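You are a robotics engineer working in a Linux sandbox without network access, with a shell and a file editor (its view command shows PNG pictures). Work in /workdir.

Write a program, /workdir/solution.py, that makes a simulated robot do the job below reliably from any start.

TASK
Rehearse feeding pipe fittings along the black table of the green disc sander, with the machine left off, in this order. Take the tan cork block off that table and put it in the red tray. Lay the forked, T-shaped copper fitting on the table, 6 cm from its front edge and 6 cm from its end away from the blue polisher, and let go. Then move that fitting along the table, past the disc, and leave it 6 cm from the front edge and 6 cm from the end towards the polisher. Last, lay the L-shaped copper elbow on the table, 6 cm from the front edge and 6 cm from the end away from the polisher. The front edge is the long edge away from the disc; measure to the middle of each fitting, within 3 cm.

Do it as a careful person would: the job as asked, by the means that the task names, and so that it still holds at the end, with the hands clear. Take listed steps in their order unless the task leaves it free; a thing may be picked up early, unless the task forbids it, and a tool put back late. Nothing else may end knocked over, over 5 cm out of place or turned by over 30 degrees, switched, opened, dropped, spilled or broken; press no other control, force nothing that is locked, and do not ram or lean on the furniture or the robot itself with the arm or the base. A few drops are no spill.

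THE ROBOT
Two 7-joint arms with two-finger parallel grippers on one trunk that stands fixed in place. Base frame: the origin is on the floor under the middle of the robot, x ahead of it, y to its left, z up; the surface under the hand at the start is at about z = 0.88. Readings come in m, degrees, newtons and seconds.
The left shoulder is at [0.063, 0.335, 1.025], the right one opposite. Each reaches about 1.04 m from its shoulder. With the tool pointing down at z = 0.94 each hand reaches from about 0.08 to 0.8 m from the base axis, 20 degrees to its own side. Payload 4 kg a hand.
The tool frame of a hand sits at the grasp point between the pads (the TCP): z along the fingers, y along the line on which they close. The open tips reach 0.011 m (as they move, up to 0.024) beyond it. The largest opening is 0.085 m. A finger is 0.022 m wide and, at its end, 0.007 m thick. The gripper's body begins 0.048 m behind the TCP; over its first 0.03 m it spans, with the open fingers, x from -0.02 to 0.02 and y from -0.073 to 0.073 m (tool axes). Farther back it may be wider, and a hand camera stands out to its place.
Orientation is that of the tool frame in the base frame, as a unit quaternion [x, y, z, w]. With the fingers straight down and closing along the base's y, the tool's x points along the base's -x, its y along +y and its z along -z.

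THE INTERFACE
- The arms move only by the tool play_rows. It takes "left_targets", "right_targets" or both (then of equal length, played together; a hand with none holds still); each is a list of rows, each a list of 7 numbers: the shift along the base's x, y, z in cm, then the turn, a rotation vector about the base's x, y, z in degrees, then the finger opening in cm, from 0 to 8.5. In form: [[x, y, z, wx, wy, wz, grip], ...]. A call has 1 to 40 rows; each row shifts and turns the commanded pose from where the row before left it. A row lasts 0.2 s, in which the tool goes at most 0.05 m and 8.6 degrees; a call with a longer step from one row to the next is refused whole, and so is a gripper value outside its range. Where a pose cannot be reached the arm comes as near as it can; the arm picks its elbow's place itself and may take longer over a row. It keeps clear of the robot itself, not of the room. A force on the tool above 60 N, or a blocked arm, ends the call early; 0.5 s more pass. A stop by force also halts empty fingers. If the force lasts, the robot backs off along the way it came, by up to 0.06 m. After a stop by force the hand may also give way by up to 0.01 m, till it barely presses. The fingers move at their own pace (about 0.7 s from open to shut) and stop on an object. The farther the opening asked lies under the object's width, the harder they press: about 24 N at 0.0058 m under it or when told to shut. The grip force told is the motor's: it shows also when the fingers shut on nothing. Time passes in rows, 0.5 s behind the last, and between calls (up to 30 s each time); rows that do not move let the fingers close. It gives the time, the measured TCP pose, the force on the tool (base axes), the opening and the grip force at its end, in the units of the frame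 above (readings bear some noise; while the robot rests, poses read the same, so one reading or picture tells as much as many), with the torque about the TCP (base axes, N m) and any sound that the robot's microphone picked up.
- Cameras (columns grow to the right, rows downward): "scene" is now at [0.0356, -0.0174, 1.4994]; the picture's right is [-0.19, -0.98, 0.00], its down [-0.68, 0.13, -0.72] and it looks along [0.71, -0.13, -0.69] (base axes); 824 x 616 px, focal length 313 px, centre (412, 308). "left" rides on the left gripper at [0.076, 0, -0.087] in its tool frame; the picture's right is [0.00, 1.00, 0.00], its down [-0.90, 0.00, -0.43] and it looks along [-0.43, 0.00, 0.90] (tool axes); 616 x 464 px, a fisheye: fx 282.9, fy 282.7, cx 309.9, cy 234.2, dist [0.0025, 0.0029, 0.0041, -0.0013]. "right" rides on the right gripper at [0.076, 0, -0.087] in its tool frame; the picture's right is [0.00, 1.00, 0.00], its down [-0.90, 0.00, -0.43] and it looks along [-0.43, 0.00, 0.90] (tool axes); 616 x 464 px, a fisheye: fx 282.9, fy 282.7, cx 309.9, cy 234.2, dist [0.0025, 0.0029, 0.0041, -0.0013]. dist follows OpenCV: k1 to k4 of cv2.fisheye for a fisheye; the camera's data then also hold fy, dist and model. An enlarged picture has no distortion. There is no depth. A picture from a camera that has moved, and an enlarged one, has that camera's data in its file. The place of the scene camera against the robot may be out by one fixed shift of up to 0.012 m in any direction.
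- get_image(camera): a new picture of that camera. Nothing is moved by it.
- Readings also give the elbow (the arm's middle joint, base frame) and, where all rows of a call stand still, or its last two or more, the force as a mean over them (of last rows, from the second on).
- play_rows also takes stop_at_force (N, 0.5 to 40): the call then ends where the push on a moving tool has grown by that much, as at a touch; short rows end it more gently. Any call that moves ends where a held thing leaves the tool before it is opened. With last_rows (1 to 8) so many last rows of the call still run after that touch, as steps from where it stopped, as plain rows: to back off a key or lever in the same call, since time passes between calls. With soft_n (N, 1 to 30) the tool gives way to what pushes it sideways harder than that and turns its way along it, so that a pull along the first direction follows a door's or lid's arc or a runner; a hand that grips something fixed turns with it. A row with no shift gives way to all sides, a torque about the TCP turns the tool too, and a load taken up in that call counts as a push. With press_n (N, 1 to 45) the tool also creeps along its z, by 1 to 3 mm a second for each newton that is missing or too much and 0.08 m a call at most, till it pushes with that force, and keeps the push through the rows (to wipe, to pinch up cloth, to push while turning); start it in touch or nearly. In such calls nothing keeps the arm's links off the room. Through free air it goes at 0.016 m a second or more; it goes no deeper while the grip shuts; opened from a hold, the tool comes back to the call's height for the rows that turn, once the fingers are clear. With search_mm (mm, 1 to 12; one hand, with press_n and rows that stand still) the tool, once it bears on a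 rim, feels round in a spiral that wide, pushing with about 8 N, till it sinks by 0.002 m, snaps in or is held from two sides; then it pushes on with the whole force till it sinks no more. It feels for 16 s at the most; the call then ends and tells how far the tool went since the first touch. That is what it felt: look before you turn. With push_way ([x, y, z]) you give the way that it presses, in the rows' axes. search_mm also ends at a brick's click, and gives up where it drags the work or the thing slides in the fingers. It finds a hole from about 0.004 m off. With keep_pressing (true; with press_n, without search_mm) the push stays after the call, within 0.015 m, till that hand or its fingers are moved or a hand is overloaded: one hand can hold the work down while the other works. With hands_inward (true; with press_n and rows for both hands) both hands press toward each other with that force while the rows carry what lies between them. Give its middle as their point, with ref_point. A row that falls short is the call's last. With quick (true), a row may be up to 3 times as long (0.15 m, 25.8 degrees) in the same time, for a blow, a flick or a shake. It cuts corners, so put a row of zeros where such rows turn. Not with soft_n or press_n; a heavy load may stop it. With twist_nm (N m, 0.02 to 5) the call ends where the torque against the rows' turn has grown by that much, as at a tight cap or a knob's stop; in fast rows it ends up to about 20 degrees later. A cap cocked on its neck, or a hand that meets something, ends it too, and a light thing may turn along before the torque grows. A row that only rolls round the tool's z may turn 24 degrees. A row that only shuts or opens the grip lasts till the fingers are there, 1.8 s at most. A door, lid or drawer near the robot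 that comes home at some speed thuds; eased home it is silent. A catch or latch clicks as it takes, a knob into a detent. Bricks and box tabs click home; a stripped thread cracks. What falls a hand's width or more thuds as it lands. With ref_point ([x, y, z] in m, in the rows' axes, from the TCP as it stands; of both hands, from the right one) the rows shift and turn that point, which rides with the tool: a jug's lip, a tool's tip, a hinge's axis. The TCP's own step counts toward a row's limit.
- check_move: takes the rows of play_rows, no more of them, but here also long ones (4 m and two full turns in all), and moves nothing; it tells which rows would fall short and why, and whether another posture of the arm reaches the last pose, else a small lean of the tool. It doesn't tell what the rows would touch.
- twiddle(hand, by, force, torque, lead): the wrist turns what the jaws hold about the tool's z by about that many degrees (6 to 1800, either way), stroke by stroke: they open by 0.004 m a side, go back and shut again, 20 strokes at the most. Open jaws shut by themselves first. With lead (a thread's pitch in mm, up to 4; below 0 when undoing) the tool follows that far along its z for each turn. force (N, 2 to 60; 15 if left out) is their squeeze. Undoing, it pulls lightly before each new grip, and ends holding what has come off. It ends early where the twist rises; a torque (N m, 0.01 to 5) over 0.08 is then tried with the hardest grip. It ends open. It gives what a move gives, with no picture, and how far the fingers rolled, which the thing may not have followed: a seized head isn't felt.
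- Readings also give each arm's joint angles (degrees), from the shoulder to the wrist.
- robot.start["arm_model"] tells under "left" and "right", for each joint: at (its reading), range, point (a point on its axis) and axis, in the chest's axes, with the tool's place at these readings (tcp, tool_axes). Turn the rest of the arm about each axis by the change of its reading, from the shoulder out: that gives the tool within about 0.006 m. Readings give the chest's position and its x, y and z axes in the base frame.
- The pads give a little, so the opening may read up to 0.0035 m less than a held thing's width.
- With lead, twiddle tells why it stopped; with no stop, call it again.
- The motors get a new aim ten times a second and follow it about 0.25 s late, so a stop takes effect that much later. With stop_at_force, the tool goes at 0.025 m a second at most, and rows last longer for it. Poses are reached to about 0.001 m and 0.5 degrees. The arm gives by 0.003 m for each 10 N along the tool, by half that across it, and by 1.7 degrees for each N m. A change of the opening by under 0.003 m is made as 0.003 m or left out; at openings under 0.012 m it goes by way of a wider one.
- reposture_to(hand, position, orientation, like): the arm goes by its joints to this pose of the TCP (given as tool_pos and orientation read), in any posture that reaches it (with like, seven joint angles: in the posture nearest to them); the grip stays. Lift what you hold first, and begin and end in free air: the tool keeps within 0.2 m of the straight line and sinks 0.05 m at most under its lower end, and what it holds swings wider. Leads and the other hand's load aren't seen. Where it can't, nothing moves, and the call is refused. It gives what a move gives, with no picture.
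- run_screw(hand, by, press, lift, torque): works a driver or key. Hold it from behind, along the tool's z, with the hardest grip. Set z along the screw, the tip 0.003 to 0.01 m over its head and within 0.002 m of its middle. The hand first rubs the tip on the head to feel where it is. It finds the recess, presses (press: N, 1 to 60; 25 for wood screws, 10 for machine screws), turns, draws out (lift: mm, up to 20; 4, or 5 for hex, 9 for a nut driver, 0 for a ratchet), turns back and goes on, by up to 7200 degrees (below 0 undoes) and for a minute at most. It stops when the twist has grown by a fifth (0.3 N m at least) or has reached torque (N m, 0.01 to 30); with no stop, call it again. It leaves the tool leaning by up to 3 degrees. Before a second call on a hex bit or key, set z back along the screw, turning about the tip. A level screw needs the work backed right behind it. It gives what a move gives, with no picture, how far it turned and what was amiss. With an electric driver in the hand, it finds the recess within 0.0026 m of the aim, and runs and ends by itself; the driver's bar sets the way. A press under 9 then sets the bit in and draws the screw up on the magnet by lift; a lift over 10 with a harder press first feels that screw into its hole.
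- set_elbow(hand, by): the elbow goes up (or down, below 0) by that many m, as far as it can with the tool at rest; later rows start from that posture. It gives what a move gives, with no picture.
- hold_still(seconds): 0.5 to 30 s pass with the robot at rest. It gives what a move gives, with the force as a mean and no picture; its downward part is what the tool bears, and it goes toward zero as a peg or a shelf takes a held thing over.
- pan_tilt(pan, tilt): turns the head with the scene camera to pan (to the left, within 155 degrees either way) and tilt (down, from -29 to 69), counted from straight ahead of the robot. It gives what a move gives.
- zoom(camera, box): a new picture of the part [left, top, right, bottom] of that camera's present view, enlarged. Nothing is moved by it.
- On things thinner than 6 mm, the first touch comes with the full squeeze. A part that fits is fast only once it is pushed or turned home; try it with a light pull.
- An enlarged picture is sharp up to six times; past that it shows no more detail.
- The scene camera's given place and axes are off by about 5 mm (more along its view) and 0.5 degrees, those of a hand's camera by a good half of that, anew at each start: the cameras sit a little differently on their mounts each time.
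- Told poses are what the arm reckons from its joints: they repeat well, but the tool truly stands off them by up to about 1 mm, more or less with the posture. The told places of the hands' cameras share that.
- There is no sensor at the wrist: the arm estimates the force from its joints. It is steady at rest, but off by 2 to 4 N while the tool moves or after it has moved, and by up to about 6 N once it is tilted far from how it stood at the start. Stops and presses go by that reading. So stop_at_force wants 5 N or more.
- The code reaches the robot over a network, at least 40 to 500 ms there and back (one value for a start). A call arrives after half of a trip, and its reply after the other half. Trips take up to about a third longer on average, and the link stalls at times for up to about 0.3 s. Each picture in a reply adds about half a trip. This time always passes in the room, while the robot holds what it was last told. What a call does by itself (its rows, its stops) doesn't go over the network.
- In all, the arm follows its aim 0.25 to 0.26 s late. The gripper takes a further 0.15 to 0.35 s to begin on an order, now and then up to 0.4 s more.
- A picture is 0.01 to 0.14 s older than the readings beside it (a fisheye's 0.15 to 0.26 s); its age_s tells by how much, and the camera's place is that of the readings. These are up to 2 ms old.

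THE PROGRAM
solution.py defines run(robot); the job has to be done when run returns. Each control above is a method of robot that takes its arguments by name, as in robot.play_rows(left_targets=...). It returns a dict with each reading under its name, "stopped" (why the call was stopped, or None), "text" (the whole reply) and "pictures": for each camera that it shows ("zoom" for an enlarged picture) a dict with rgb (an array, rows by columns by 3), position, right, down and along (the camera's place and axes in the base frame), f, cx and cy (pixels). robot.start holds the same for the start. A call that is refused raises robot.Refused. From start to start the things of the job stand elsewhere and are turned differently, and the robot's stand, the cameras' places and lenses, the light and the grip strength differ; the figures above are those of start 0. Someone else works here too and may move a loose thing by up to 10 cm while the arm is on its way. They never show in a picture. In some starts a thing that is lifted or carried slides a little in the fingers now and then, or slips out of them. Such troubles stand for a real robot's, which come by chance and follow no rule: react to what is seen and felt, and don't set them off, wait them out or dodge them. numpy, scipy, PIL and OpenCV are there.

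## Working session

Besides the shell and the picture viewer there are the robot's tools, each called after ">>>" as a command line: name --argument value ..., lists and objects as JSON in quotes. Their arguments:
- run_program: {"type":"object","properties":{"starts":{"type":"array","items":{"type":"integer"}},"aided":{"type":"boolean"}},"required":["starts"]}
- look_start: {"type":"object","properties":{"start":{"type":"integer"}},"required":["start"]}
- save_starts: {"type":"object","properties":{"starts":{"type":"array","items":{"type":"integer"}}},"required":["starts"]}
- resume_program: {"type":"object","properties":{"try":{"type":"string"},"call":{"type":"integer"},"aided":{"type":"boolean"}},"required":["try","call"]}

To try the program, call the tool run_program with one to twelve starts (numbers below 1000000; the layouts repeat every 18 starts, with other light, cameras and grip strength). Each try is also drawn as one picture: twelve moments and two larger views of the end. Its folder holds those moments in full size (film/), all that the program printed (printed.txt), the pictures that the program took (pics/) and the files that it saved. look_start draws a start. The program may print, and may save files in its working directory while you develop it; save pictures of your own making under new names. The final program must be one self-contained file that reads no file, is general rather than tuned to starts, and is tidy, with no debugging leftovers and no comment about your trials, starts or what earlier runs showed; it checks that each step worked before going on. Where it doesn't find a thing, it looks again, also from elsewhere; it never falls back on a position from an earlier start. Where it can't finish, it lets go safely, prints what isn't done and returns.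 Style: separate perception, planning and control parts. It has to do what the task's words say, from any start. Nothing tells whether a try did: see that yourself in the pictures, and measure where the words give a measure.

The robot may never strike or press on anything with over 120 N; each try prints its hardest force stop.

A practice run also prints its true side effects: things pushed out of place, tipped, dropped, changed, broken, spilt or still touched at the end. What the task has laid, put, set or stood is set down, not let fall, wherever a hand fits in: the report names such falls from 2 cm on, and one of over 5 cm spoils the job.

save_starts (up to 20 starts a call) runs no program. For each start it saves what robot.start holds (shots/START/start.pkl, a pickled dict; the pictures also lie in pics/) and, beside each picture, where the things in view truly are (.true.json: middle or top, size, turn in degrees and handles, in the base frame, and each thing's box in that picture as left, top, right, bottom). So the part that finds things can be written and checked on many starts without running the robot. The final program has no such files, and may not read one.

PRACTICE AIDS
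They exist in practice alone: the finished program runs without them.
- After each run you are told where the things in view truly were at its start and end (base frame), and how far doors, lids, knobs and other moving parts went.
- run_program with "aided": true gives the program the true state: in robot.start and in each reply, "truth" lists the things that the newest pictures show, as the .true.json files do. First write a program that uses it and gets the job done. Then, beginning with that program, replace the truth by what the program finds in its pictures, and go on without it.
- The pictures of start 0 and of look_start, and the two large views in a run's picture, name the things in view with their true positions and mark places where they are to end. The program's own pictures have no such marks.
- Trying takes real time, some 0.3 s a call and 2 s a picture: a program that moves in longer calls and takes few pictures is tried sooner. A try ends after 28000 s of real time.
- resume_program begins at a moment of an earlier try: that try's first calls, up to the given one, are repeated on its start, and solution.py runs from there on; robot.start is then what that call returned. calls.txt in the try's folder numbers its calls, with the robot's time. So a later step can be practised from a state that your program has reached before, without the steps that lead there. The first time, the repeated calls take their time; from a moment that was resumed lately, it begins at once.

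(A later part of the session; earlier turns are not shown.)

View /workdir/runs/022_start207/film.png

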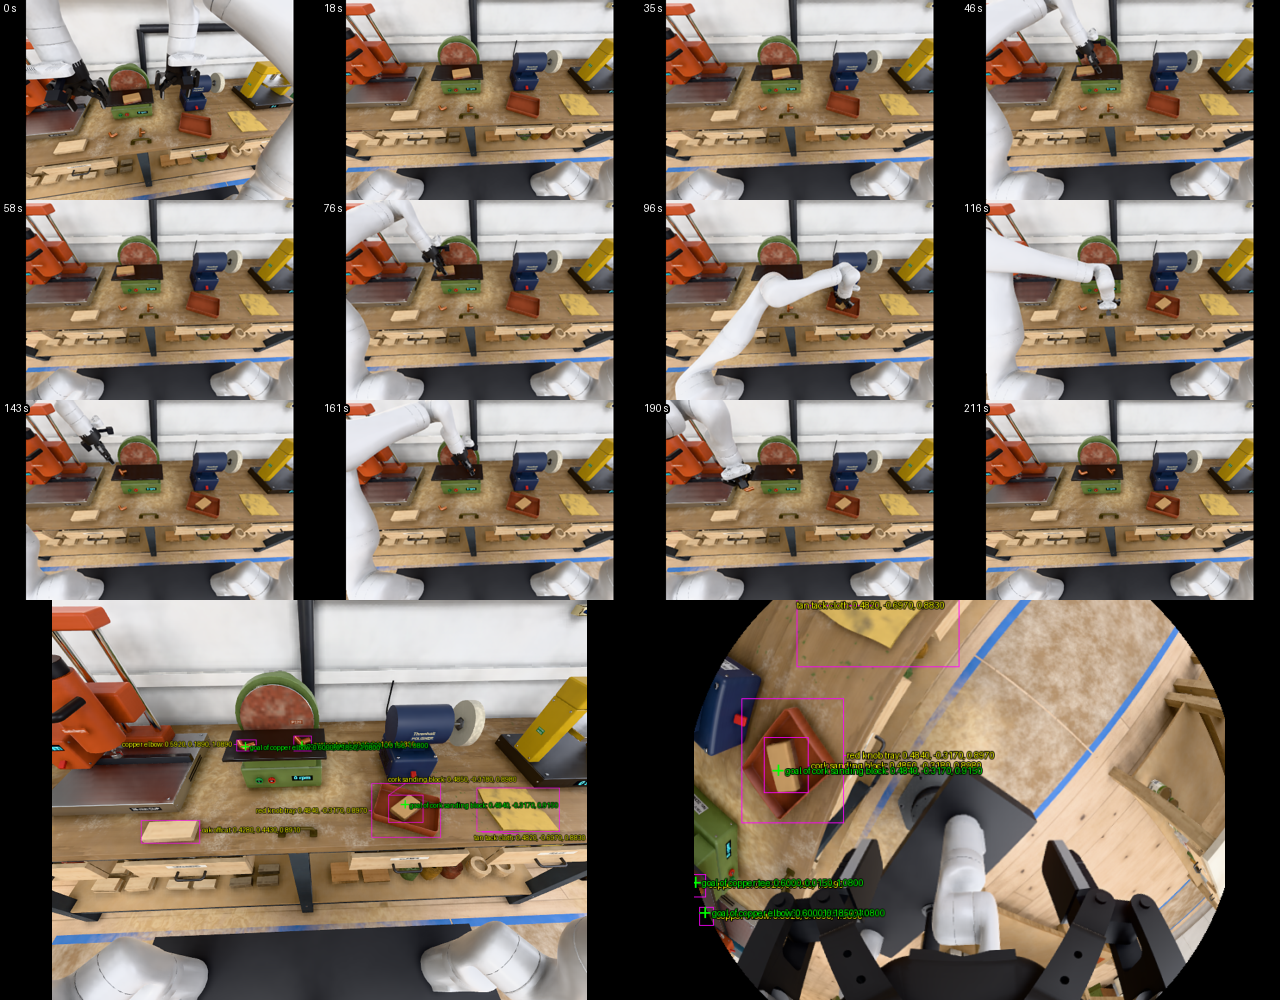

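>>> run_program --starts '[212,213,214,215,216,217]'

```text
start 212: the program ran to its end; ended at 176 s after 100 calls; force stops 0; side effects: none; picture: runs/023_start212/film.png
truly, at the start (base frame, m): cork sanding block middle [0.573, 0.047, 1.094], turned 179.0 degrees; red knob tray middle [0.406, -0.388, 0.897], turned -78.0 degrees; copper tee middle [0.436, -0.021, 0.889], turned 26.0 degrees; sander table top [0.56, 0.05, 1.08], turned -90.0 degrees; copper elbow middle [0.34, 0.244, 0.889], turned 21.0 degrees; sanding disc middle [0.651, 0.05, 1.1], turned to 0.0 degrees (shut 0.0, open 360.0); dull salvaged pull middle [0.359, -0.13, 0.9], turned -92.0 degrees; disc sander start button middle [0.553, 0.132, 0.93], slid to -0.0 (shut 0.0, open 0.003); disc sander stop button middle [0.553, 0.088, 0.93], slid to -0.0 (shut 0.0, open 0.003)
truly, at the end (base frame, m): cork sanding block middle [0.407, -0.391, 0.898], turned 102.0 degrees; red knob tray middle [0.406, -0.388, 0.897], turned -78.0 degrees; copper tee middle [0.549, -0.037, 1.089], turned 31.0 degrees; sander table top [0.56, 0.05, 1.08], turned -90.0 degrees; copper elbow middle [0.555, 0.131, 1.089], turned 27.0 degrees; oak offcut middle [0.378, 0.393, 0.891], turned -89.0 degrees; tan tack cloth middle [0.432, -0.747, 0.883], its own corners [[0.339, -0.836, 0.883], [0.516, -0.841, 0.883], [0.523, -0.664, 0.883], [0.346, -0.659, 0.884]], 100% lying open
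truly, parts that move: sanding disc turns from 0 (shut) to 360 (open) degrees: 0 at the start, 0 to 0 on the way, 0 at the end; disc sander start button slides from 0 (shut) to 3 (open) mm: -0 at the start, -0 to -0 on the way, -0 at the end; disc sander stop button slides from 0 (shut) to 3 (open) mm: -0 at the start, -0 to -0 on the way, -0 at the end; polisher switch turns from -25 (shut) to 25 (open) degrees: -25 at the start, -25 to -25 on the way, -25 at the end; clamps drawer slides from 0 (shut) to 306 (open) mm: 0 at the start, 0 to 0 on the way, 0 at the end; polishing mop turns from 0 (shut) to 360 (open) degrees: 0 at the start, 0 to 0 on the way, 0 at the end; spanners drawer slides from 0 (shut) to 306 (open) mm: 0 at the start, 0 to 0 on the way, 0 at the end
Now: put the cork block in the red tray
Now: lay the tee on the table at the end away from the polisher
Now: move the tee along the table to the end towards the polisher
Now: lay the elbow on the table at the end away from the polisher
Done: put the cork block in the red tray
Done: lay the tee on the table at the end away from the polisher
Done: move the tee along the table to the end towards the polisher
Done: lay the elbow on the table at the end away from the polisher

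start 213: the program ran to its end; ended at 172 s after 86 calls; force stops 0; side effects: none; picture: runs/023_start213/film.png
truly, at the start (base frame, m): cork sanding block middle [0.503, -0.051, 1.094], turned -49.0 degrees; red knob tray middle [0.344, -0.417, 0.897], turned 72.0 degrees; copper tee middle [0.3, -0.029, 0.889], turned 120.0 degrees; sander table top [0.51, 0.05, 1.08], turned -90.0 degrees; copper elbow middle [0.397, 0.225, 0.889], turned 134.0 degrees; sanding disc middle [0.601, 0.05, 1.1], turned to 0.0 degrees (shut 0.0, open 360.0); disc sander stop button middle [0.503, 0.088, 0.93], slid to -0.0 (shut 0.0, open 0.003); disc sander start button middle [0.503, 0.132, 0.93], slid to -0.0 (shut 0.0, open 0.003); dull salvaged pull middle [0.309, -0.174, 0.9], turned -92.0 degrees
truly, at the end (base frame, m): cork sanding block middle [0.346, -0.415, 0.898], turned -63.0 degrees; red knob tray middle [0.344, -0.417, 0.897], turned 72.0 degrees; copper tee middle [0.502, -0.031, 1.089], turned 119.0 degrees; sander table top [0.51, 0.05, 1.08], turned -90.0 degrees; copper elbow middle [0.504, 0.145, 1.089], turned 136.0 degrees; oak offcut middle [0.328, 0.393, 0.891], turned -89.0 degrees; tan tack cloth middle [0.382, -0.747, 0.883], its own corners [[0.289, -0.836, 0.883], [0.466, -0.841, 0.883], [0.473, -0.664, 0.883], [0.296, -0.659, 0.884]], 100% lying open; hinge borer head middle [0.618, 0.62, 1.154], slid to -0.0 (shut 0.0, open 0.06); polisher switch middle [0.505, -0.42, 0.933], turned to -25.0 degrees (shut -25.0, open 25.0); hinge borer cup bit middle [0.58, 0.62, 1.007], turned to 0.0 degrees (shut 0.0, open 360.0); polishing mop middle [0.61, -0.585, 1.07], turned to 0.0 degrees (shut 0.0, open 360.0)
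truly, parts that move: sanding disc turns from 0 (shut) to 360 (open) degrees: 0 at the start, 0 to 0 on the way, 0 at the end; disc sander stop button slides from 0 (shut) to 3 (open) mm: -0 at the start, -0 to -0 on the way, -0 at the end; disc sander start button slides from 0 (shut) to 3 (open) mm: -0 at the start, -0 to -0 on the way, -0 at the end; hinge borer head slides from 0 (shut) to 60 (open) mm: -0 at the start, -0 to -0 on the way, -0 at the end; hinge borer cup bit turns from 0 (shut) to 360 (open) degrees: 0 at the start, 0 to 0 on the way, 0 at the end; hinge borer switch turns from -25 (shut) to 25 (open) degrees: -25 at the start, -25 to -25 on the way, -25 at the end; polisher switch turns from -25 (shut) to 25 (open) degrees: -25 at the start, -25 to -25 on the way, -25 at the end; polishing mop turns from 0 (shut) to 360 (open) degrees: 0 at the start, 0 to 0 on the way, 0 at the end
Now: put the cork block in the red tray
Now: lay the tee on the table at the end away from the polisher
Now: move the tee along the table to the end towards the polisher
Now: lay the elbow on the table at the end away from the polisher
Done: put the cork block in the red tray
Done: lay the tee on the table at the end away from the polisher
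Done: move the tee along the table to the end towards the polisher
Done: lay the elbow on the table at the end away from the polisher

start 214: the program ran to its end; ended at 182 s after 93 calls; force stops 0; side effects: none; picture: runs/023_start214/film.png
truly, at the start (base frame, m): cork sanding block middle [0.56, 0.076, 1.094], turned -171.0 degrees; red knob tray middle [0.417, -0.394, 0.897], turned 34.0 degrees; copper tee middle [0.386, 0.024, 0.889], turned -171.0 degrees; sander table top [0.56, 0.1, 1.08], turned -90.0 degrees; copper elbow middle [0.423, -0.092, 0.889], turned -31.0 degrees; sanding disc middle [0.651, 0.1, 1.1], turned to 0.0 degrees (shut 0.0, open 360.0); dull salvaged pull middle [0.359, -0.129, 0.9], turned -92.0 degrees; disc sander stop button middle [0.553, 0.138, 0.93], slid to -0.0 (shut 0.0, open 0.003); disc sander start button middle [0.553, 0.182, 0.93], slid to -0.0 (shut 0.0, open 0.003); polisher switch middle [0.555, -0.37, 0.933], turned to -25.0 degrees (shut -25.0, open 25.0)
truly, at the end (base frame, m): cork sanding block middle [0.418, -0.396, 0.898], turned -101.0 degrees; red knob tray middle [0.417, -0.394, 0.897], turned 34.0 degrees; copper tee middle [0.551, 0.014, 1.089], turned -164.0 degrees; sander table top [0.56, 0.1, 1.08], turned -90.0 degrees; copper elbow middle [0.55, 0.181, 1.089], turned -58.0 degrees; oak offcut middle [0.378, 0.443, 0.891], turned -89.0 degrees; tan tack cloth middle [0.432, -0.697, 0.883], its own corners [[0.339, -0.786, 0.883], [0.516, -0.791, 0.883], [0.523, -0.614, 0.883], [0.346, -0.609, 0.884]], 100% lying open
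truly, parts that move: sanding disc turns from 0 (shut) to 360 (open) degrees: 0 at the start, 0 to 0 on the way, 0 at the end; disc sander stop button slides from 0 (shut) to 3 (open) mm: -0 at the start, -0 to -0 on the way, -0 at the end; disc sander start button slides from 0 (shut) to 3 (open) mm: -0 at the start, -0 to -0 on the way, -0 at the end; polisher switch turns from -25 (shut) to 25 (open) degrees: -25 at the start, -25 to -25 on the way, -25 at the end; polishing mop turns from 0 (shut) to 360 (open) degrees: 0 at the start, 0 to 0 on the way, 0 at the end; clamps drawer slides from 0 (shut) to 306 (open) mm: 0 at the start, 0 to 0 on the way, 0 at the end
Now: put the cork block in the red tray
Now: lay the tee on the table at the end away from the polisher
Now: move the tee along the table to the end towards the polisher
Now: lay the elbow on the table at the end away from the polisher
Done: put the cork block in the red tray
Done: lay the tee on the table at the end away from the polisher
Done: move the tee along the table to the end towards the polisher
Done: lay the elbow on the table at the end away from the polisher

start 215: the program ran to its end; ended at 176 s after 95 calls; force stops 0; side effects: none; picture: runs/023_start215/film.png
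truly, at the start (base frame, m): cork sanding block middle [0.532, 0.167, 1.094], turned -7.0 degrees; red knob tray middle [0.456, -0.225, 0.897], turned 2.0 degrees; copper tee middle [0.449, 0.143, 0.889], turned -170.0 degrees; sander table top [0.56, 0.05, 1.08], turned -90.0 degrees; copper elbow middle [0.438, 0.259, 0.889], turned 143.0 degrees; sanding disc middle [0.651, 0.05, 1.1], turned to 0.0 degrees (shut 0.0, open 360.0); dull salvaged pull middle [0.359, 0.047, 0.9], turned -92.0 degrees; disc sander start button middle [0.553, 0.132, 0.93], slid to -0.0 (shut 0.0, open 0.003); oak offcut middle [0.378, 0.393, 0.891], turned -89.0 degrees; disc sander stop button middle [0.553, 0.088, 0.93], slid to -0.0 (shut 0.0, open 0.003)
truly, at the end (base frame, m): cork sanding block middle [0.457, -0.222, 0.898], turned -45.0 degrees; red knob tray middle [0.456, -0.225, 0.897], turned 2.0 degrees; copper tee middle [0.556, -0.034, 1.089], turned -162.0 degrees; sander table top [0.56, 0.05, 1.08], turned -90.0 degrees; copper elbow middle [0.556, 0.138, 1.089], turned 122.0 degrees; oak offcut middle [0.378, 0.393, 0.891], turned -89.0 degrees; tan tack cloth middle [0.432, -0.747, 0.883], its own corners [[0.339, -0.836, 0.883], [0.516, -0.841, 0.883], [0.523, -0.664, 0.883], [0.346, -0.659, 0.884]], 100% lying open; polisher switch middle [0.555, -0.42, 0.933], turned to -25.0 degrees (shut -25.0, open 25.0)
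truly, parts that move: sanding disc turns from 0 (shut) to 360 (open) degrees: 0 at the start, 0 to 0 on the way, 0 at the end; disc sander start button slides from 0 (shut) to 3 (open) mm: -0 at the start, -0 to -0 on the way, -0 at the end; disc sander stop button slides from 0 (shut) to 3 (open) mm: -0 at the start, -0 to -0 on the way, -0 at the end; polisher switch turns from -25 (shut) to 25 (open) degrees: -25 at the start, -25 to -25 on the way, -25 at the end; clamps drawer slides from 0 (shut) to 306 (open) mm: 0 at the start, 0 to 0 on the way, 0 at the end; polishing mop turns from 0 (shut) to 360 (open) degrees: 0 at the start, 0 to 0 on the way, 0 at the end; spanners drawer slides from 0 (shut) to 306 (open) mm: 0 at the start, 0 to 0 on the way, 0 at the end; hinge borer cup bit turns from 0 (shut) to 360 (open) degrees: 0 at the start, 0 to 0 on the way, 0 at the end
Now: put the cork block in the red tray
Now: lay the tee on the table at the end away from the polisher
Now: move the tee along the table to the end towards the polisher
Now: lay the elbow on the table at the end away from the polisher
Done: put the cork block in the red tray
Done: lay the tee on the table at the end away from the polisher
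Done: move the tee along the table to the end towards the polisher
Done: lay the elbow on the table at the end away from the polisher

start 216: the program ran to its end; ended at 165 s after 94 calls; force stops 0; side effects: none; picture: runs/023_start216/film.png
truly, at the start (base frame, m): cork sanding block middle [0.611, 0.119, 1.094], turned 132.0 degrees; red knob tray middle [0.497, -0.351, 0.897], turned -109.0 degrees; copper tee middle [0.388, 0.061, 0.889], turned -34.0 degrees; sander table top [0.61, 0.15, 1.08], turned -90.0 degrees; copper elbow middle [0.399, 0.161, 0.889], turned -157.0 degrees; dull salvaged pull middle [0.409, -0.056, 0.9], turned -92.0 degrees; sanding disc middle [0.701, 0.15, 1.1], turned to 0.0 degrees (shut 0.0, open 360.0); disc sander stop button middle [0.603, 0.188, 0.93], slid to -0.0 (shut 0.0, open 0.003); disc sander start button middle [0.603, 0.232, 0.93], slid to -0.0 (shut 0.0, open 0.003)
truly, at the end (base frame, m): cork sanding block middle [0.493, -0.352, 0.898], turned 115.0 degrees; red knob tray middle [0.497, -0.352, 0.897], turned -109.0 degrees; copper tee middle [0.603, 0.059, 1.089], turned -45.0 degrees; sander table top [0.61, 0.15, 1.08], turned -90.0 degrees; copper elbow middle [0.597, 0.23, 1.089], turned -153.0 degrees; oak offcut middle [0.428, 0.493, 0.891], turned -89.0 degrees; tan tack cloth middle [0.482, -0.647, 0.883], its own corners [[0.389, -0.736, 0.883], [0.566, -0.741, 0.883], [0.573, -0.564, 0.883], [0.396, -0.559, 0.884]], 100% lying open
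truly, parts that move: sanding disc turns from 0 (shut) to 360 (open) degrees: 0 at the start, 0 to 0 on the way, 0 at the end; disc sander stop button slides from 0 (shut) to 3 (open) mm: -0 at the start, -0 to -0 on the way, -0 at the end; disc sander start button slides from 0 (shut) to 3 (open) mm: -0 at the start, -0 to -0 on the way, -0 at the end; polisher switch turns from -25 (shut) to 25 (open) degrees: -25 at the start, -25 to -25 on the way, -25 at the end; polishing mop turns from 0 (shut) to 360 (open) degrees: 0 at the start, 0 to 0 on the way, 0 at the end; clamps drawer slides from 0 (shut) to 306 (open) mm: 0 at the start, 0 to 0 on the way, 0 at the end; spanners drawer slides from 0 (shut) to 306 (open) mm: 0 at the start, 0 to 0 on the way, 0 at the end
Now: put the cork block in the red tray
Now: lay the tee on the table at the end away from the polisher
Now: move the tee along the table to the end towards the polisher
Now: lay the elbow on the table at the end away from the polisher
Done: put the cork block in the red tray
Done: lay the tee on the table at the end away from the polisher
Done: move the tee along the table to the end towards the polisher
Done: lay the elbow on the table at the end away from the polisher

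start 217: the program ran to its end; ended at 189 s after 93 calls; force stops 0; side effects: none; picture: runs/023_start217/film.png
truly, at the start (base frame, m): cork sanding block middle [0.625, 0.15, 1.094], turned 114.0 degrees; red knob tray middle [0.494, -0.308, 0.897], turned 117.0 degrees; copper tee middle [0.441, 0.154, 0.889], turned 51.0 degrees; sander table top [0.61, 0.1, 1.08], turned -90.0 degrees; copper elbow middle [0.42, 0.24, 0.889], turned 168.0 degrees; dull salvaged pull middle [0.409, 0.024, 0.9], turned -92.0 degrees; sanding disc middle [0.701, 0.1, 1.1], turned to 0.0 degrees (shut 0.0, open 360.0); disc sander start button middle [0.603, 0.182, 0.93], slid to -0.0 (shut 0.0, open 0.003); disc sander stop button middle [0.603, 0.138, 0.93], slid to -0.0 (shut 0.0, open 0.003)
truly, at the end (base frame, m): cork sanding block middle [0.498, -0.313, 0.898], turned 119.0 degrees; red knob tray middle [0.494, -0.309, 0.897], turned 117.0 degrees; copper tee middle [0.6, 0.013, 1.089], turned 45.0 degrees; sander table top [0.61, 0.1, 1.08], turned -90.0 degrees; copper elbow middle [0.595, 0.182, 1.089], turned -164.0 degrees; oak offcut middle [0.428, 0.443, 0.891], turned -89.0 degrees; tan tack cloth middle [0.482, -0.697, 0.883], its own corners [[0.389, -0.786, 0.883], [0.566, -0.791, 0.883], [0.573, -0.614, 0.883], [0.396, -0.609, 0.884]], 100% lying open
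truly, parts that move: sanding disc turns from 0 (shut) to 360 (open) degrees: 0 at the start, 0 to 0 on the way, 0 at the end; disc sander start button slides from 0 (shut) to 3 (open) mm: -0 at the start, -0 to -0 on the way, -0 at the end; disc sander stop button slides from 0 (shut) to 3 (open) mm: -0 at the start, -0 to -0 on the way, -0 at the end; polisher switch turns from -25 (shut) to 25 (open) degrees: -25 at the start, -25 to -25 on the way, -25 at the end; polishing mop turns from 0 (shut) to 360 (open) degrees: 0 at the start, 0 to 0 on the way, 0 at the end; clamps drawer slides from 0 (shut) to 306 (open) mm: 0 at the start, 0 to 0 on the way, 0 at the end; spanners drawer slides from 0 (shut) to 306 (open) mm: 0 at the start, 0 to 0 on the way, 0 at the end
Now: put the cork block in the red tray
Now: lay the tee on the table at the end away from the polisher
Now: move the tee along the table to the end towards the polisher
Now: lay the elbow on the table at the end away from the polisher
Done: put the cork block in the red tray
Done: lay the tee on the table at the end away from the polisher
Done: move the tee along the table to the end towards the polisher
Done: lay the elbow on the table at the end away from the polisher
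```

View /workdir/runs/023_start214/film.png

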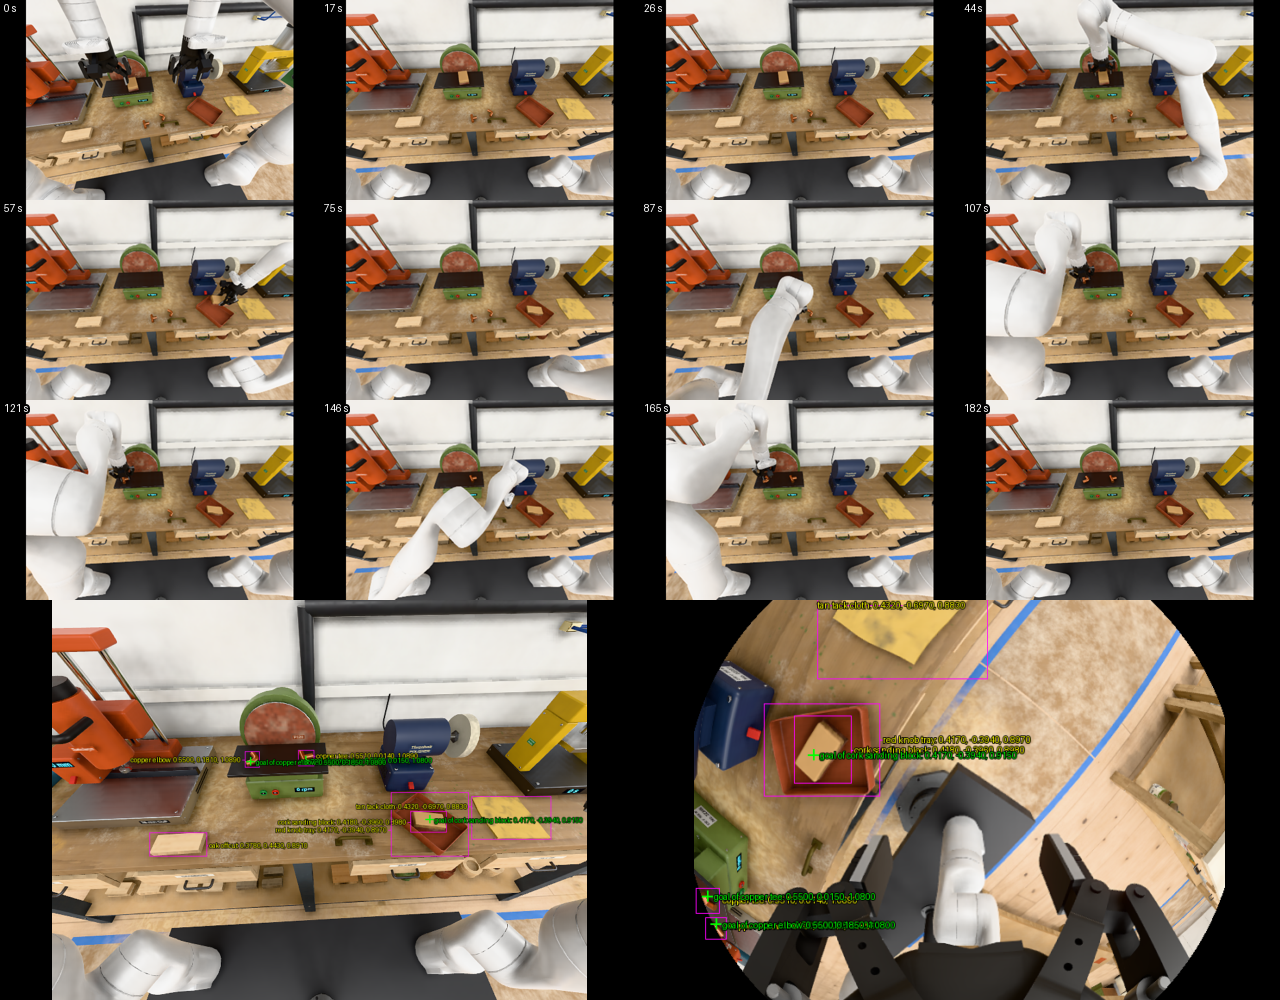

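```bash
cd /workdir && sed -n 1,480p solution.py
```

```text
"""Rehearse feeding pipe fittings along the table of the disc sander.

Parts, in this order: the things of the job, perception, planning, control, the job.
Lengths are in metres and angles in radians, in the base frame unless said otherwise.
"""
from dataclasses import dataclass, replace
from itertools import product

import cv2
import numpy as np
from scipy.spatial import cKDTree
from scipy.spatial.transform import Rotation

DEG = np.pi / 180
SIDES = ("left", "right")


class Trouble(Exception):
    """A step went wrong in a way that a new look and a new try may mend."""


class Slipped(Trouble):
    """The held thing has left the fingers."""


class Lost(Trouble):
    """A thing that is needed isn't seen from anywhere."""


def other(side):
    return SIDES[side == "left"]


def wrap(angle, period=2 * np.pi):
    return (angle + period / 2) % period - period / 2


def turned(points, angle):
    """Points (2D or 3D) turned about the vertical."""
    out = np.array(points, float)
    x, y = out[..., 0].copy(), out[..., 1].copy()
    out[..., 0] = x * np.cos(angle) - y * np.sin(angle)
    out[..., 1] = x * np.sin(angle) + y * np.cos(angle)
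    return out


def ramp(value, zero, one):
    return np.clip((value - zero) / (one - zero), 0, 1)


# ======================================================================================
# The things of the job
# ======================================================================================

BENCH_HEIGHT = 0.88
TABLE_OVER_BENCH = 0.20
TABLE_DEPTH, TABLE_LENGTH = 0.147, 0.29
BENCH_FRONT = -0.255        # the bench's front edge, from the middle of the sander's table
EDGE_DISTANCE = 0.06        # of a laid fitting from the table's front edge and from its end
PIPE_RADIUS = 0.00875
TRAY_FLOOR = 0.004


@dataclass(frozen=True)
class Place:
    """Where a thing lies: its middle, the height of what bears it, and its turn."""
    x: float
    y: float
    z: float
    yaw: float

    @property
    def point(self):
        return np.array([self.x, self.y, self.z])

    def to_base(self, points):
        return turned(points, self.yaw) + self.point

    def to_local(self, points):
        return turned(np.asarray(points) - self.point, -self.yaw)

    def distance(self, other):
        return float(np.linalg.norm(self.point - other.point))


@dataclass(frozen=True)
class Hold:
    """A way to pinch a thing, in its own frame; the jaws close across the heading."""
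    x: float
    y: float
    heading: float
    width: float
    tip_gap: float
    cost: float = 0.0


@dataclass(frozen=True, eq=False)
class Shape:
    name: str
    paint: str          # the colour that marks it in a picture
    size: tuple
    period: float       # it looks the same after this turn
    slices: tuple       # level outlines (n x 3) that together make up the painted body
    holds: tuple = ()
    least_shown: float = 0.75      # so much of it has to show in a picture to be sure of it

    @property
    def radius(self):
        return np.hypot(*self.size[:2]) / 2


def level(outline, height):
    return np.c_[outline, np.full(len(outline), height)]


def slab(length, width, bottom, top):
    outline = np.array([[1, 1], [-1, 1], [-1, -1], [1, -1]]) * [length / 2, width / 2]
    return tuple(level(outline, height) for height in np.linspace(bottom, top, 10))


def pipe(line):
    """The slices of a pipe that lies along a centre line."""
    line = np.array(line)
    normals = turned(np.gradient(line, axis=0), np.pi / 2)
    normals /= np.linalg.norm(normals, axis=1, keepdims=True)
    slices = []
    for angle in np.linspace(-75, 75, 7) * DEG:
        side = normals * PIPE_RADIUS * np.cos(angle)
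        outline = np.vstack([line + side, (line - side)[::-1]])
        slices.append(level(outline, PIPE_RADIUS * (1 + np.sin(angle))))
    return tuple(slices)


def elbow_line(corner=0.0135, leg=0.036, bend=0.0145):
    arc = [(corner - bend + bend * np.cos(a), -corner + bend + bend * np.sin(a))
           for a in np.linspace(-90, 0, 9) * DEG]
    return [(corner - leg, -corner), *arc, (corner, leg - corner)]


TABLE = Shape("sander's table", "black", (TABLE_DEPTH, TABLE_LENGTH, 0.0), np.pi,
              slab(TABLE_DEPTH, TABLE_LENGTH, -0.009, 0.0), least_shown=0.5)
TRAY = Shape("red tray", "red", (0.2, 0.15, 0.035), np.pi, slab(0.198, 0.148, 0.003, 0.035), least_shown=0.3)
TRAY_CORNER = replace(TRAY, period=np.pi / 2)       # all that shows past a held block; it can't tell the sides apart
BLOCK = Shape("cork block", "cork", (0.1, 0.058, 0.028), np.pi, slab(0.095, 0.054, 0.013, 0.027),
              tuple(Hold(x, 0.0, 0.0, 0.058, 0.003, 1500 * x * x)
                    for x in np.linspace(-0.03, 0.03, 7)), least_shown=0.55)
BLOCK_ON_BENCH = replace(BLOCK, paint="cork on wood", least_shown=0.75)
BLOCK_UPSIDE_DOWN = replace(BLOCK, paint="sandpaper", slices=slab(0.099, 0.057, 0.017, 0.028), least_shown=0.75)
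BLOCK_UPSIDE_DOWN_IN_TRAY = replace(BLOCK_UPSIDE_DOWN, paint="sandpaper on red")
BLOCK_LOOKS = (BLOCK, BLOCK_ON_BENCH, BLOCK_UPSIDE_DOWN, BLOCK_UPSIDE_DOWN_IN_TRAY)
TEE = Shape("copper tee", "copper", (0.056, 0.039, 0.018), 2 * np.pi,
            pipe([(-0.028, -0.0105), (0.028, -0.0105)]) + pipe([(0, -0.0105), (0, 0.0195)]),
            (Hold(0.0, 0.0, 0.0, 0.039, 0.0025), Hold(0.0, -0.0095, np.pi / 2, 0.056, 0.0025, 0.3)))
ELBOW = Shape("copper elbow", "copper", (0.045, 0.045, 0.018), 2 * np.pi, pipe(elbow_line()),
              (Hold(-0.0135, -0.0135, 0.0, 0.0175, 0.0025),
               Hold(0.0135, 0.0135, np.pi / 2, 0.0175, 0.0025)))


def finger_tip(width):
    """How far the finger tips reach beyond the TCP at this opening."""
    return np.sqrt(0.0575 ** 2 - (width / 2 - 0.0055) ** 2) - 0.033


# ======================================================================================
# Perception
# ======================================================================================

BENCH_COLOUR = np.array([150.0, 122.0, 86.0])     # pictures are balanced to this bench colour
GLINT = 0.007                                     # gaps in a paint up to this wide are glints


def paint_share(paint, colours):
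    """How surely (0 to 1) each balanced colour is the named paint."""
    red, green, blue = np.moveaxis(colours, -1, 0)
    redness = red - 1.78 * green + 0.78 * blue
    yellowness = green - blue
    if paint == "copper":
        lit, shaded = ramp(redness, 14, 26), ramp(red - 1.23 * green, 22, 34)
        return np.maximum(lit, shaded) * ramp(red, 70, 90)
    if paint == "red":
        return np.maximum(ramp(redness, 22, 38), ramp(red / (green + 4), 1.6, 1.85))
    if paint == "cork":
        return ramp(yellowness, 20, 32) * ramp(redness, 26, 16) * ramp(redness, -32, -20)
    if paint == "cork on wood":
        woody, warmth = paint_share("cork", colours), red - blue
        of_wood = max(np.average(warmth, weights=woody + 1e-6), 30)
        return woody * ramp(warmth / of_wood, 1.12, 1.28) * ramp(warmth / (red + 1), 0.41, 0.45)
    if paint == "sandpaper":
        return ramp(redness, 10, 20)
    if paint == "sandpaper on red":
        reddish = paint_share("sandpaper", colours)
        return reddish * ramp(green / np.average(green + 1, weights=reddish + 1e-6), 1.13, 1.28)
    if paint == "black":
        return ramp(red, 115, 85) * ramp(yellowness, 32, 20) * ramp(blue - red, 28, 16)
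    if paint == "green":
        return ramp(green - red, 2, 12) * ramp(yellowness, 15, 30)
    if paint == "blue":
        return ramp(blue - red, 10, 22)
    if paint == "not bench":
        return np.maximum.reduce([ramp(red, 104, 90), ramp(green, 172, 186), ramp(redness, 14, 26)])
    raise ValueError(paint)


class View:
    """A picture with its camera: tells the colour that a point in the room is seen in."""

    def __init__(self, picture, shift=(0, 0, 0), gain=(1, 1, 1)):
        self.colours = (picture["rgb"] * np.asarray(gain)).astype(np.float32)
        self.origin = np.asarray(picture["position"]) + shift
        self.axes = np.array([picture["right"], picture["down"], picture["along"]])
        self.focal = np.array([picture["f"], picture.get("fy", picture["f"])])
        self.centre = np.array([picture["cx"], picture["cy"]])
        self.fisheye = picture["dist"] if picture.get("model") == "fisheye" else None
        self.clear = np.ones(self.colours.shape[:2], np.uint8)
        if self.fisheye is not None:
            rows, columns = np.indices(self.clear.shape)
            self.clear[np.hypot(columns - self.centre[0], rows - self.centre[1]) > 1.04 * self.focal[0]] = 0

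    def project(self, points):
        local = (np.asarray(points) - self.origin) @ self.axes.T
        if self.fisheye is None:
            return local[..., :2] / np.maximum(local[..., 2:], 1e-3) * self.focal + self.centre
        off_axis = np.hypot(local[..., 0], local[..., 1]) + 1e-9
        angle = np.minimum(np.arctan2(off_axis, local[..., 2]), 1.5)
        radius = angle * np.polyval([*self.fisheye[::-1], 1.0], angle ** 2)
        return local[..., :2] * (radius / off_axis)[..., None] * self.focal + self.centre

    def hide(self, points, margin=3):
        """Leave out the part of the picture that the body round these points covers."""
        hull = cv2.convexHull(np.clip(self.project(points), -3000, 3000).astype(np.int32))
        cv2.fillPoly(self.clear, [hull], 0)
        cv2.polylines(self.clear, [hull], True, 0, 2 * margin)

    def hide_fingers(self, tcp, axes, width):
        tip, inner = finger_tip(width), width / 2
        boxes = [((-0.02, 0.02), (-0.07, 0.07), (-0.09, -0.046))]
        for side in (1, -1):
            boxes.append(((-0.011, 0.011), (side * inner, side * (inner + 0.009)), (tip - 0.045, tip)))
            boxes.append(((-0.02, 0.02), (side * inner, side * (inner + 0.032)), (-0.07, tip - 0.038)))
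        for box in boxes:
            points = np.array(list(product(*(np.linspace(*span, 4) for span in box))))
            self.hide(points @ axes.T + tcp)

    def sample(self, points):
        """Colours at a 2D array of points, and whether each of them is in plain view."""
        pixels = self.project(points).astype(np.float32)
        return (cv2.remap(self.colours, pixels, None, cv2.INTER_LINEAR),
                cv2.remap(self.clear, pixels, None, cv2.INTER_NEAREST) > 0)

    def cast(self, points, height):
        """Where the lines of sight through these points meet a level plane."""
        rays = points - self.origin
        return self.origin + rays * ((height - self.origin[2]) / rays[..., 2:])


def level_grid(x, y, z, half, step):
    """Points on a level plane round (x, y); rows go along x and columns along y."""
    xs, ys = (np.arange(-n, n + 1) * step for n in np.ceil(np.asarray(half) / step).astype(int))
    return np.stack(np.meshgrid(x + xs, y + ys, [z], indexing="ij"), -1)[:, :, 0]


def disc(radius):
    size = 2 * int(round(radius)) + 1
    return cv2.getStructuringElement(cv2.MORPH_ELLIPSE, (size, size))


def colour_gain(view, points):
    """The factors that balance a camera, from points of which most lie on the bare bench."""
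    colours, clear = view.sample(points)
    return BENCH_COLOUR / np.median(colours[clear], axis=0)


def silhouette(view, shape, place, grid):
    """Which points of a level grid the thing covers, as this camera sees it."""
    step = grid[1, 0, 0] - grid[0, 0, 0]
    mask = np.zeros(grid.shape[:2], np.uint8)
    for outline in shape.slices:
        cells = (view.cast(place.to_base(outline), grid[0, 0, 2]) - grid[0, 0])[:, 1::-1] / step
        cv2.fillPoly(mask, [np.round(cells * 16).astype(np.int32)], 1, shift=4)
    return mask


def match(view, shape, around, half, yaws, step, allowed, counted):
    """Slide the thing's silhouette over the picture; gives the best place and its score.

    The score is 1 where a band inside the silhouette's outline has the thing's paint and one outside has none.
    allowed(points) tells where its middle may lie, counted(points) which parts of the picture count.
    """
    height = around.z + np.mean([outline[0, 2] for outline in shape.slices])
    band = max(2, round(min(0.25 * shape.radius, 0.02) / step))
    extent = shape.radius + shape.size[2] + band * step
    patch = level_grid(around.x, around.y, height, (extent, extent), step)
    margin = len(patch) // 2
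    area = level_grid(around.x, around.y, height, np.add(half, margin * step), step)
    colours, clear = view.sample(area)
    share = cv2.morphologyEx(paint_share(shape.paint, colours), cv2.MORPH_CLOSE, disc(GLINT / 2 / step))
    clear &= counted(area)
    evidence = ((2 * share - 1) * clear).astype(np.float32)
    middles = area[margin:-margin, margin:-margin]
    barred = ~allowed(middles)
    best, best_sum, best_score = around, -1.0, -1.0
    for yaw in yaws:
        inside = silhouette(view, shape, replace(around, yaw=yaw), patch)
        ring, rim = cv2.dilate(inside, disc(band)) - inside, inside - cv2.erode(inside, disc(1.4 * band))
        template = (rim / rim.sum() - ring / ring.sum()).astype(np.float32) / 2
        sums = cv2.matchTemplate(evidence, template, cv2.TM_CCORR)
        sums[barred] = -1
        row, column = np.unravel_index(sums.argmax(), sums.shape)
        if sums[row, column] > best_sum:
            shown = np.sum(np.abs(template) * clear[row:row + len(patch), column:column + len(patch)])
            best, best_sum = Place(*middles[row, column, :2], around.z, yaw), sums[row, column]
            best_score = float(best_sum / max(shown, shape.least_shown))
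    return best, best_score


def everywhere(points):
    return np.ones(points.shape[:-1], bool)


def find(view, shape, around, half, allowed=everywhere, counted=everywhere):
    """Search for the thing within half (x, y) of a place, from coarse to fine."""
    step, turn = shape.radius / 16, 10 * DEG
    yaws = around.yaw + np.arange(-shape.period / 2, shape.period / 2, turn)
    place, score = match(view, shape, around, half, yaws, step, allowed, counted)
    for finer in (2.5, 2.5):
        yaws = place.yaw + np.linspace(-turn, turn, 9)
        place, score = match(view, shape, place, (2 * step, 2 * step), yaws, step / finer, allowed, counted)
        step, turn = step / finer, turn / 4
    return place, score




@dataclass
class Layout:
    """What is known of the room. The table's frame has x towards the disc."""
    table: Place
    polisher_y: float       # along the table, from its middle
    things: dict
    clutter: np.ndarray     # points (n x 2) of the bench that other low things cover

    @property
    def bench_height(self):
        return self.table.z - TABLE_OVER_BENCH

    def spot(self, towards_polisher):
        """The place on the table that is 6 cm from its front edge and from one of its ends."""
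        end = np.sign(self.polisher_y) * (1 if towards_polisher else -1)
        local = [EDGE_DISTANCE - TABLE_DEPTH / 2, end * (TABLE_LENGTH / 2 - EDGE_DISTANCE), 0]
        return Place(*self.table.to_base(local), self.table.yaw)

    def over_table(self, points, margin=0.0):
        local = np.abs(self.table.to_local(points))
        return (local[..., 0] < TABLE_DEPTH / 2 + margin) & (local[..., 1] < TABLE_LENGTH / 2 + margin)

    def over_tray(self, points, margin=0.0):
        if TRAY not in self.things:
            return ~everywhere(points)
        local = np.abs(self.things[TRAY].to_local(points))
        return (local[..., 0] < TRAY.size[0] / 2 + margin) & (local[..., 1] < TRAY.size[1] / 2 + margin)

    def over_free_bench(self, points):
        """Whether points lie over the bench, in front of the machines or between them."""
        x, y, _ = np.moveaxis(self.table.to_local(points), -1, 0)
        in_front = (x < -0.02) & (y * np.sign(self.polisher_y) > -0.35) | (x < -0.11)
        between = (x < 0.12) & (np.abs(y) > 0.14) & (np.abs(y) < 0.35)
        return (x > BENCH_FRONT) & (np.abs(y) < 0.8) & (in_front | between)

    def is_on_table(self, place):
        return abs(place.z - self.table.z) < 0.02

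    def in_tray(self, shape):
        place = self.things.get(shape)
        return place is not None and not self.is_on_table(place) and self.over_tray(place.point, -0.025)


SURE, TABLE_SURE = 0.55, 0.4       # the least score of a sighting; the glossy table scores lower


def best_of(sightings):
    """Of several places, each with its score, the one that scores highest."""
    return max(sightings, key=lambda sighting: sighting[1])


def painted_points(view, paint, grid):
    colours, clear = view.sample(grid)
    mask = ((paint_share(paint, colours) > 0.5) & clear).astype(np.uint8)
    return grid[cv2.morphologyEx(mask, cv2.MORPH_OPEN, disc(1)) > 0]


def find_table(view, around, half, counted=everywhere):
    """The black table, with the x of its frame pointing away from the robot."""
    place, score = find(view, TABLE, around, half, counted=counted)
    return replace(place, yaw=wrap(place.yaw, np.pi)), score


def measure_table(view, rough):
    """The table by its front edge and its ends; its back edge is lost in the disc's shade."""
    return find_table(view, rough, (0.04, 0.04), lambda points: rough.to_local(points)[..., 0] < 0.04)


def find_machines(view):
    """The table at the green sander and the offset of the blue polisher along it, or None."""
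    height = BENCH_HEIGHT + TABLE_OVER_BENCH
    green = painted_points(view, "green", level_grid(0.55, 0.0, height, (0.3, 0.6), 0.005))
    if len(green) < 100:
        return None
    front = green[green[:, 0] <= np.percentile(green[:, 0], 10)]
    table, score = find_table(view, Place(*np.median(front, axis=0) + [0.13, 0, 0], 0.0), (0.12, 0.12))
    blue = painted_points(view, "blue", level_grid(table.x + 0.05, table.y, height - 0.06, (0.12, 0.8), 0.005))
    if score < TABLE_SURE or len(blue) < 100:
        return None
    return table, float(np.median(table.to_local(blue)[:, 1]))


def search_zones(view, layout, shape, around):
    """Tests for where a thing's middle may lie at around's height, and for the parts of the picture that count."""
    def behind_table(points, margin):
        return layout.over_table(view.cast(points, layout.table.z), margin)

    def before_disc(points):
        return layout.table.to_local(view.cast(points, layout.table.z))[..., 0] < TABLE_DEPTH / 2 - 0.002

    def behind_tray(points):
        at_rim = view.cast(points, layout.bench_height + TRAY.size[2])
        return layout.over_tray(points, 0.008) | layout.over_tray(at_rim, 0.008)

    if layout.is_on_table(around):
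        return (lambda points: layout.over_table(points, 0.005),
                before_disc if shape.paint == "copper" else lambda points: behind_table(points, -0.002))
    if shape in (BLOCK, BLOCK_UPSIDE_DOWN_IN_TRAY):
        return layout.over_tray, everywhere
    if shape.paint in ("copper", "sandpaper"):
        return layout.over_free_bench, lambda points: ~behind_table(points, 0.01) & ~behind_tray(points)
    return layout.over_free_bench, lambda points: ~behind_table(points, 0.01)


def find_thing(view, layout, shape, around, half):
    """The best sighting of a loose thing on the surface at around's height, with its score."""
    looks = BLOCK_LOOKS if shape is BLOCK else (shape,)
    place, score = best_of(find(view, look, around, half, *search_zones(view, layout, look, around)) for look in looks)
    rival = {TEE: ELBOW, ELBOW: TEE}.get(shape)
    allowed, counted = search_zones(view, layout, shape, around)
    if rival and find(view, rival, place, (0.02, 0.02), allowed, counted)[1] > score:
        def elsewhere(points):
            return allowed(points) & (np.linalg.norm((points - place.point)[..., :2], axis=-1) > 0.03)
        return find(view, shape, around, half, elsewhere, counted)
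    return place, score


def find_anywhere(view, layout, shape):
    """Where on the bench or the table a loose thing lies, or None."""
    bench = Place(*layout.table.to_base([-0.07, 0, -TABLE_OVER_BENCH]), 0)
    sightings = [find_thing(view, layout, shape, bench, (0.2, 0.7))]
    if shape is not TRAY:
        sightings.append(find_thing(view, layout, shape, layout.table, (0.09, 0.16)))
    place, score = best_of(sightings)
    return place if score > SURE else None


def shrinkage(before, after, shape, place):
    """What share of a held thing's top has gone from a hand camera's picture, as it does when it slides down."""
    top = place.to_base(level_grid(0, 0, shape.size[2], np.array(shape.size[:2]) / 2, 0.001))
    colours, clear = before.sample(top)
    painted = paint_share(shape.paint, colours) * clear
    carried = (top - before.origin) @ before.axes.T @ after.axes + after.origin
    gone = paint_share(shape.paint, after.sample(carried)[0]) < painted - 0.5
    return gone.sum() / max(painted.sum(), 0.3 * painted.size)


def find_clutter(view, layout):
    """Points of the bench that things other than those of the job stand on."""
    grid = level_grid(layout.table.x - 0.1, layout.table.y, layout.bench_height + 0.02, (0.2, 0.7), 0.003)
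    points = painted_points(view, "not bench", grid)
    keep = layout.over_free_bench(points - [0.015, 0, 0]) & layout.over_free_bench(points)
    keep &= ~layout.over_table(view.cast(points, layout.table.z), 0.01) & ~layout.over_tray(points, 0.025)
    for shape, place in layout.things.items():
        if shape is not TRAY and not layout.is_on_table(place):
            local = np.abs(place.to_local(points))[:, :2]
            keep &= np.any(local > np.array(shape.size[:2]) / 2 + 0.01, axis=1)
```

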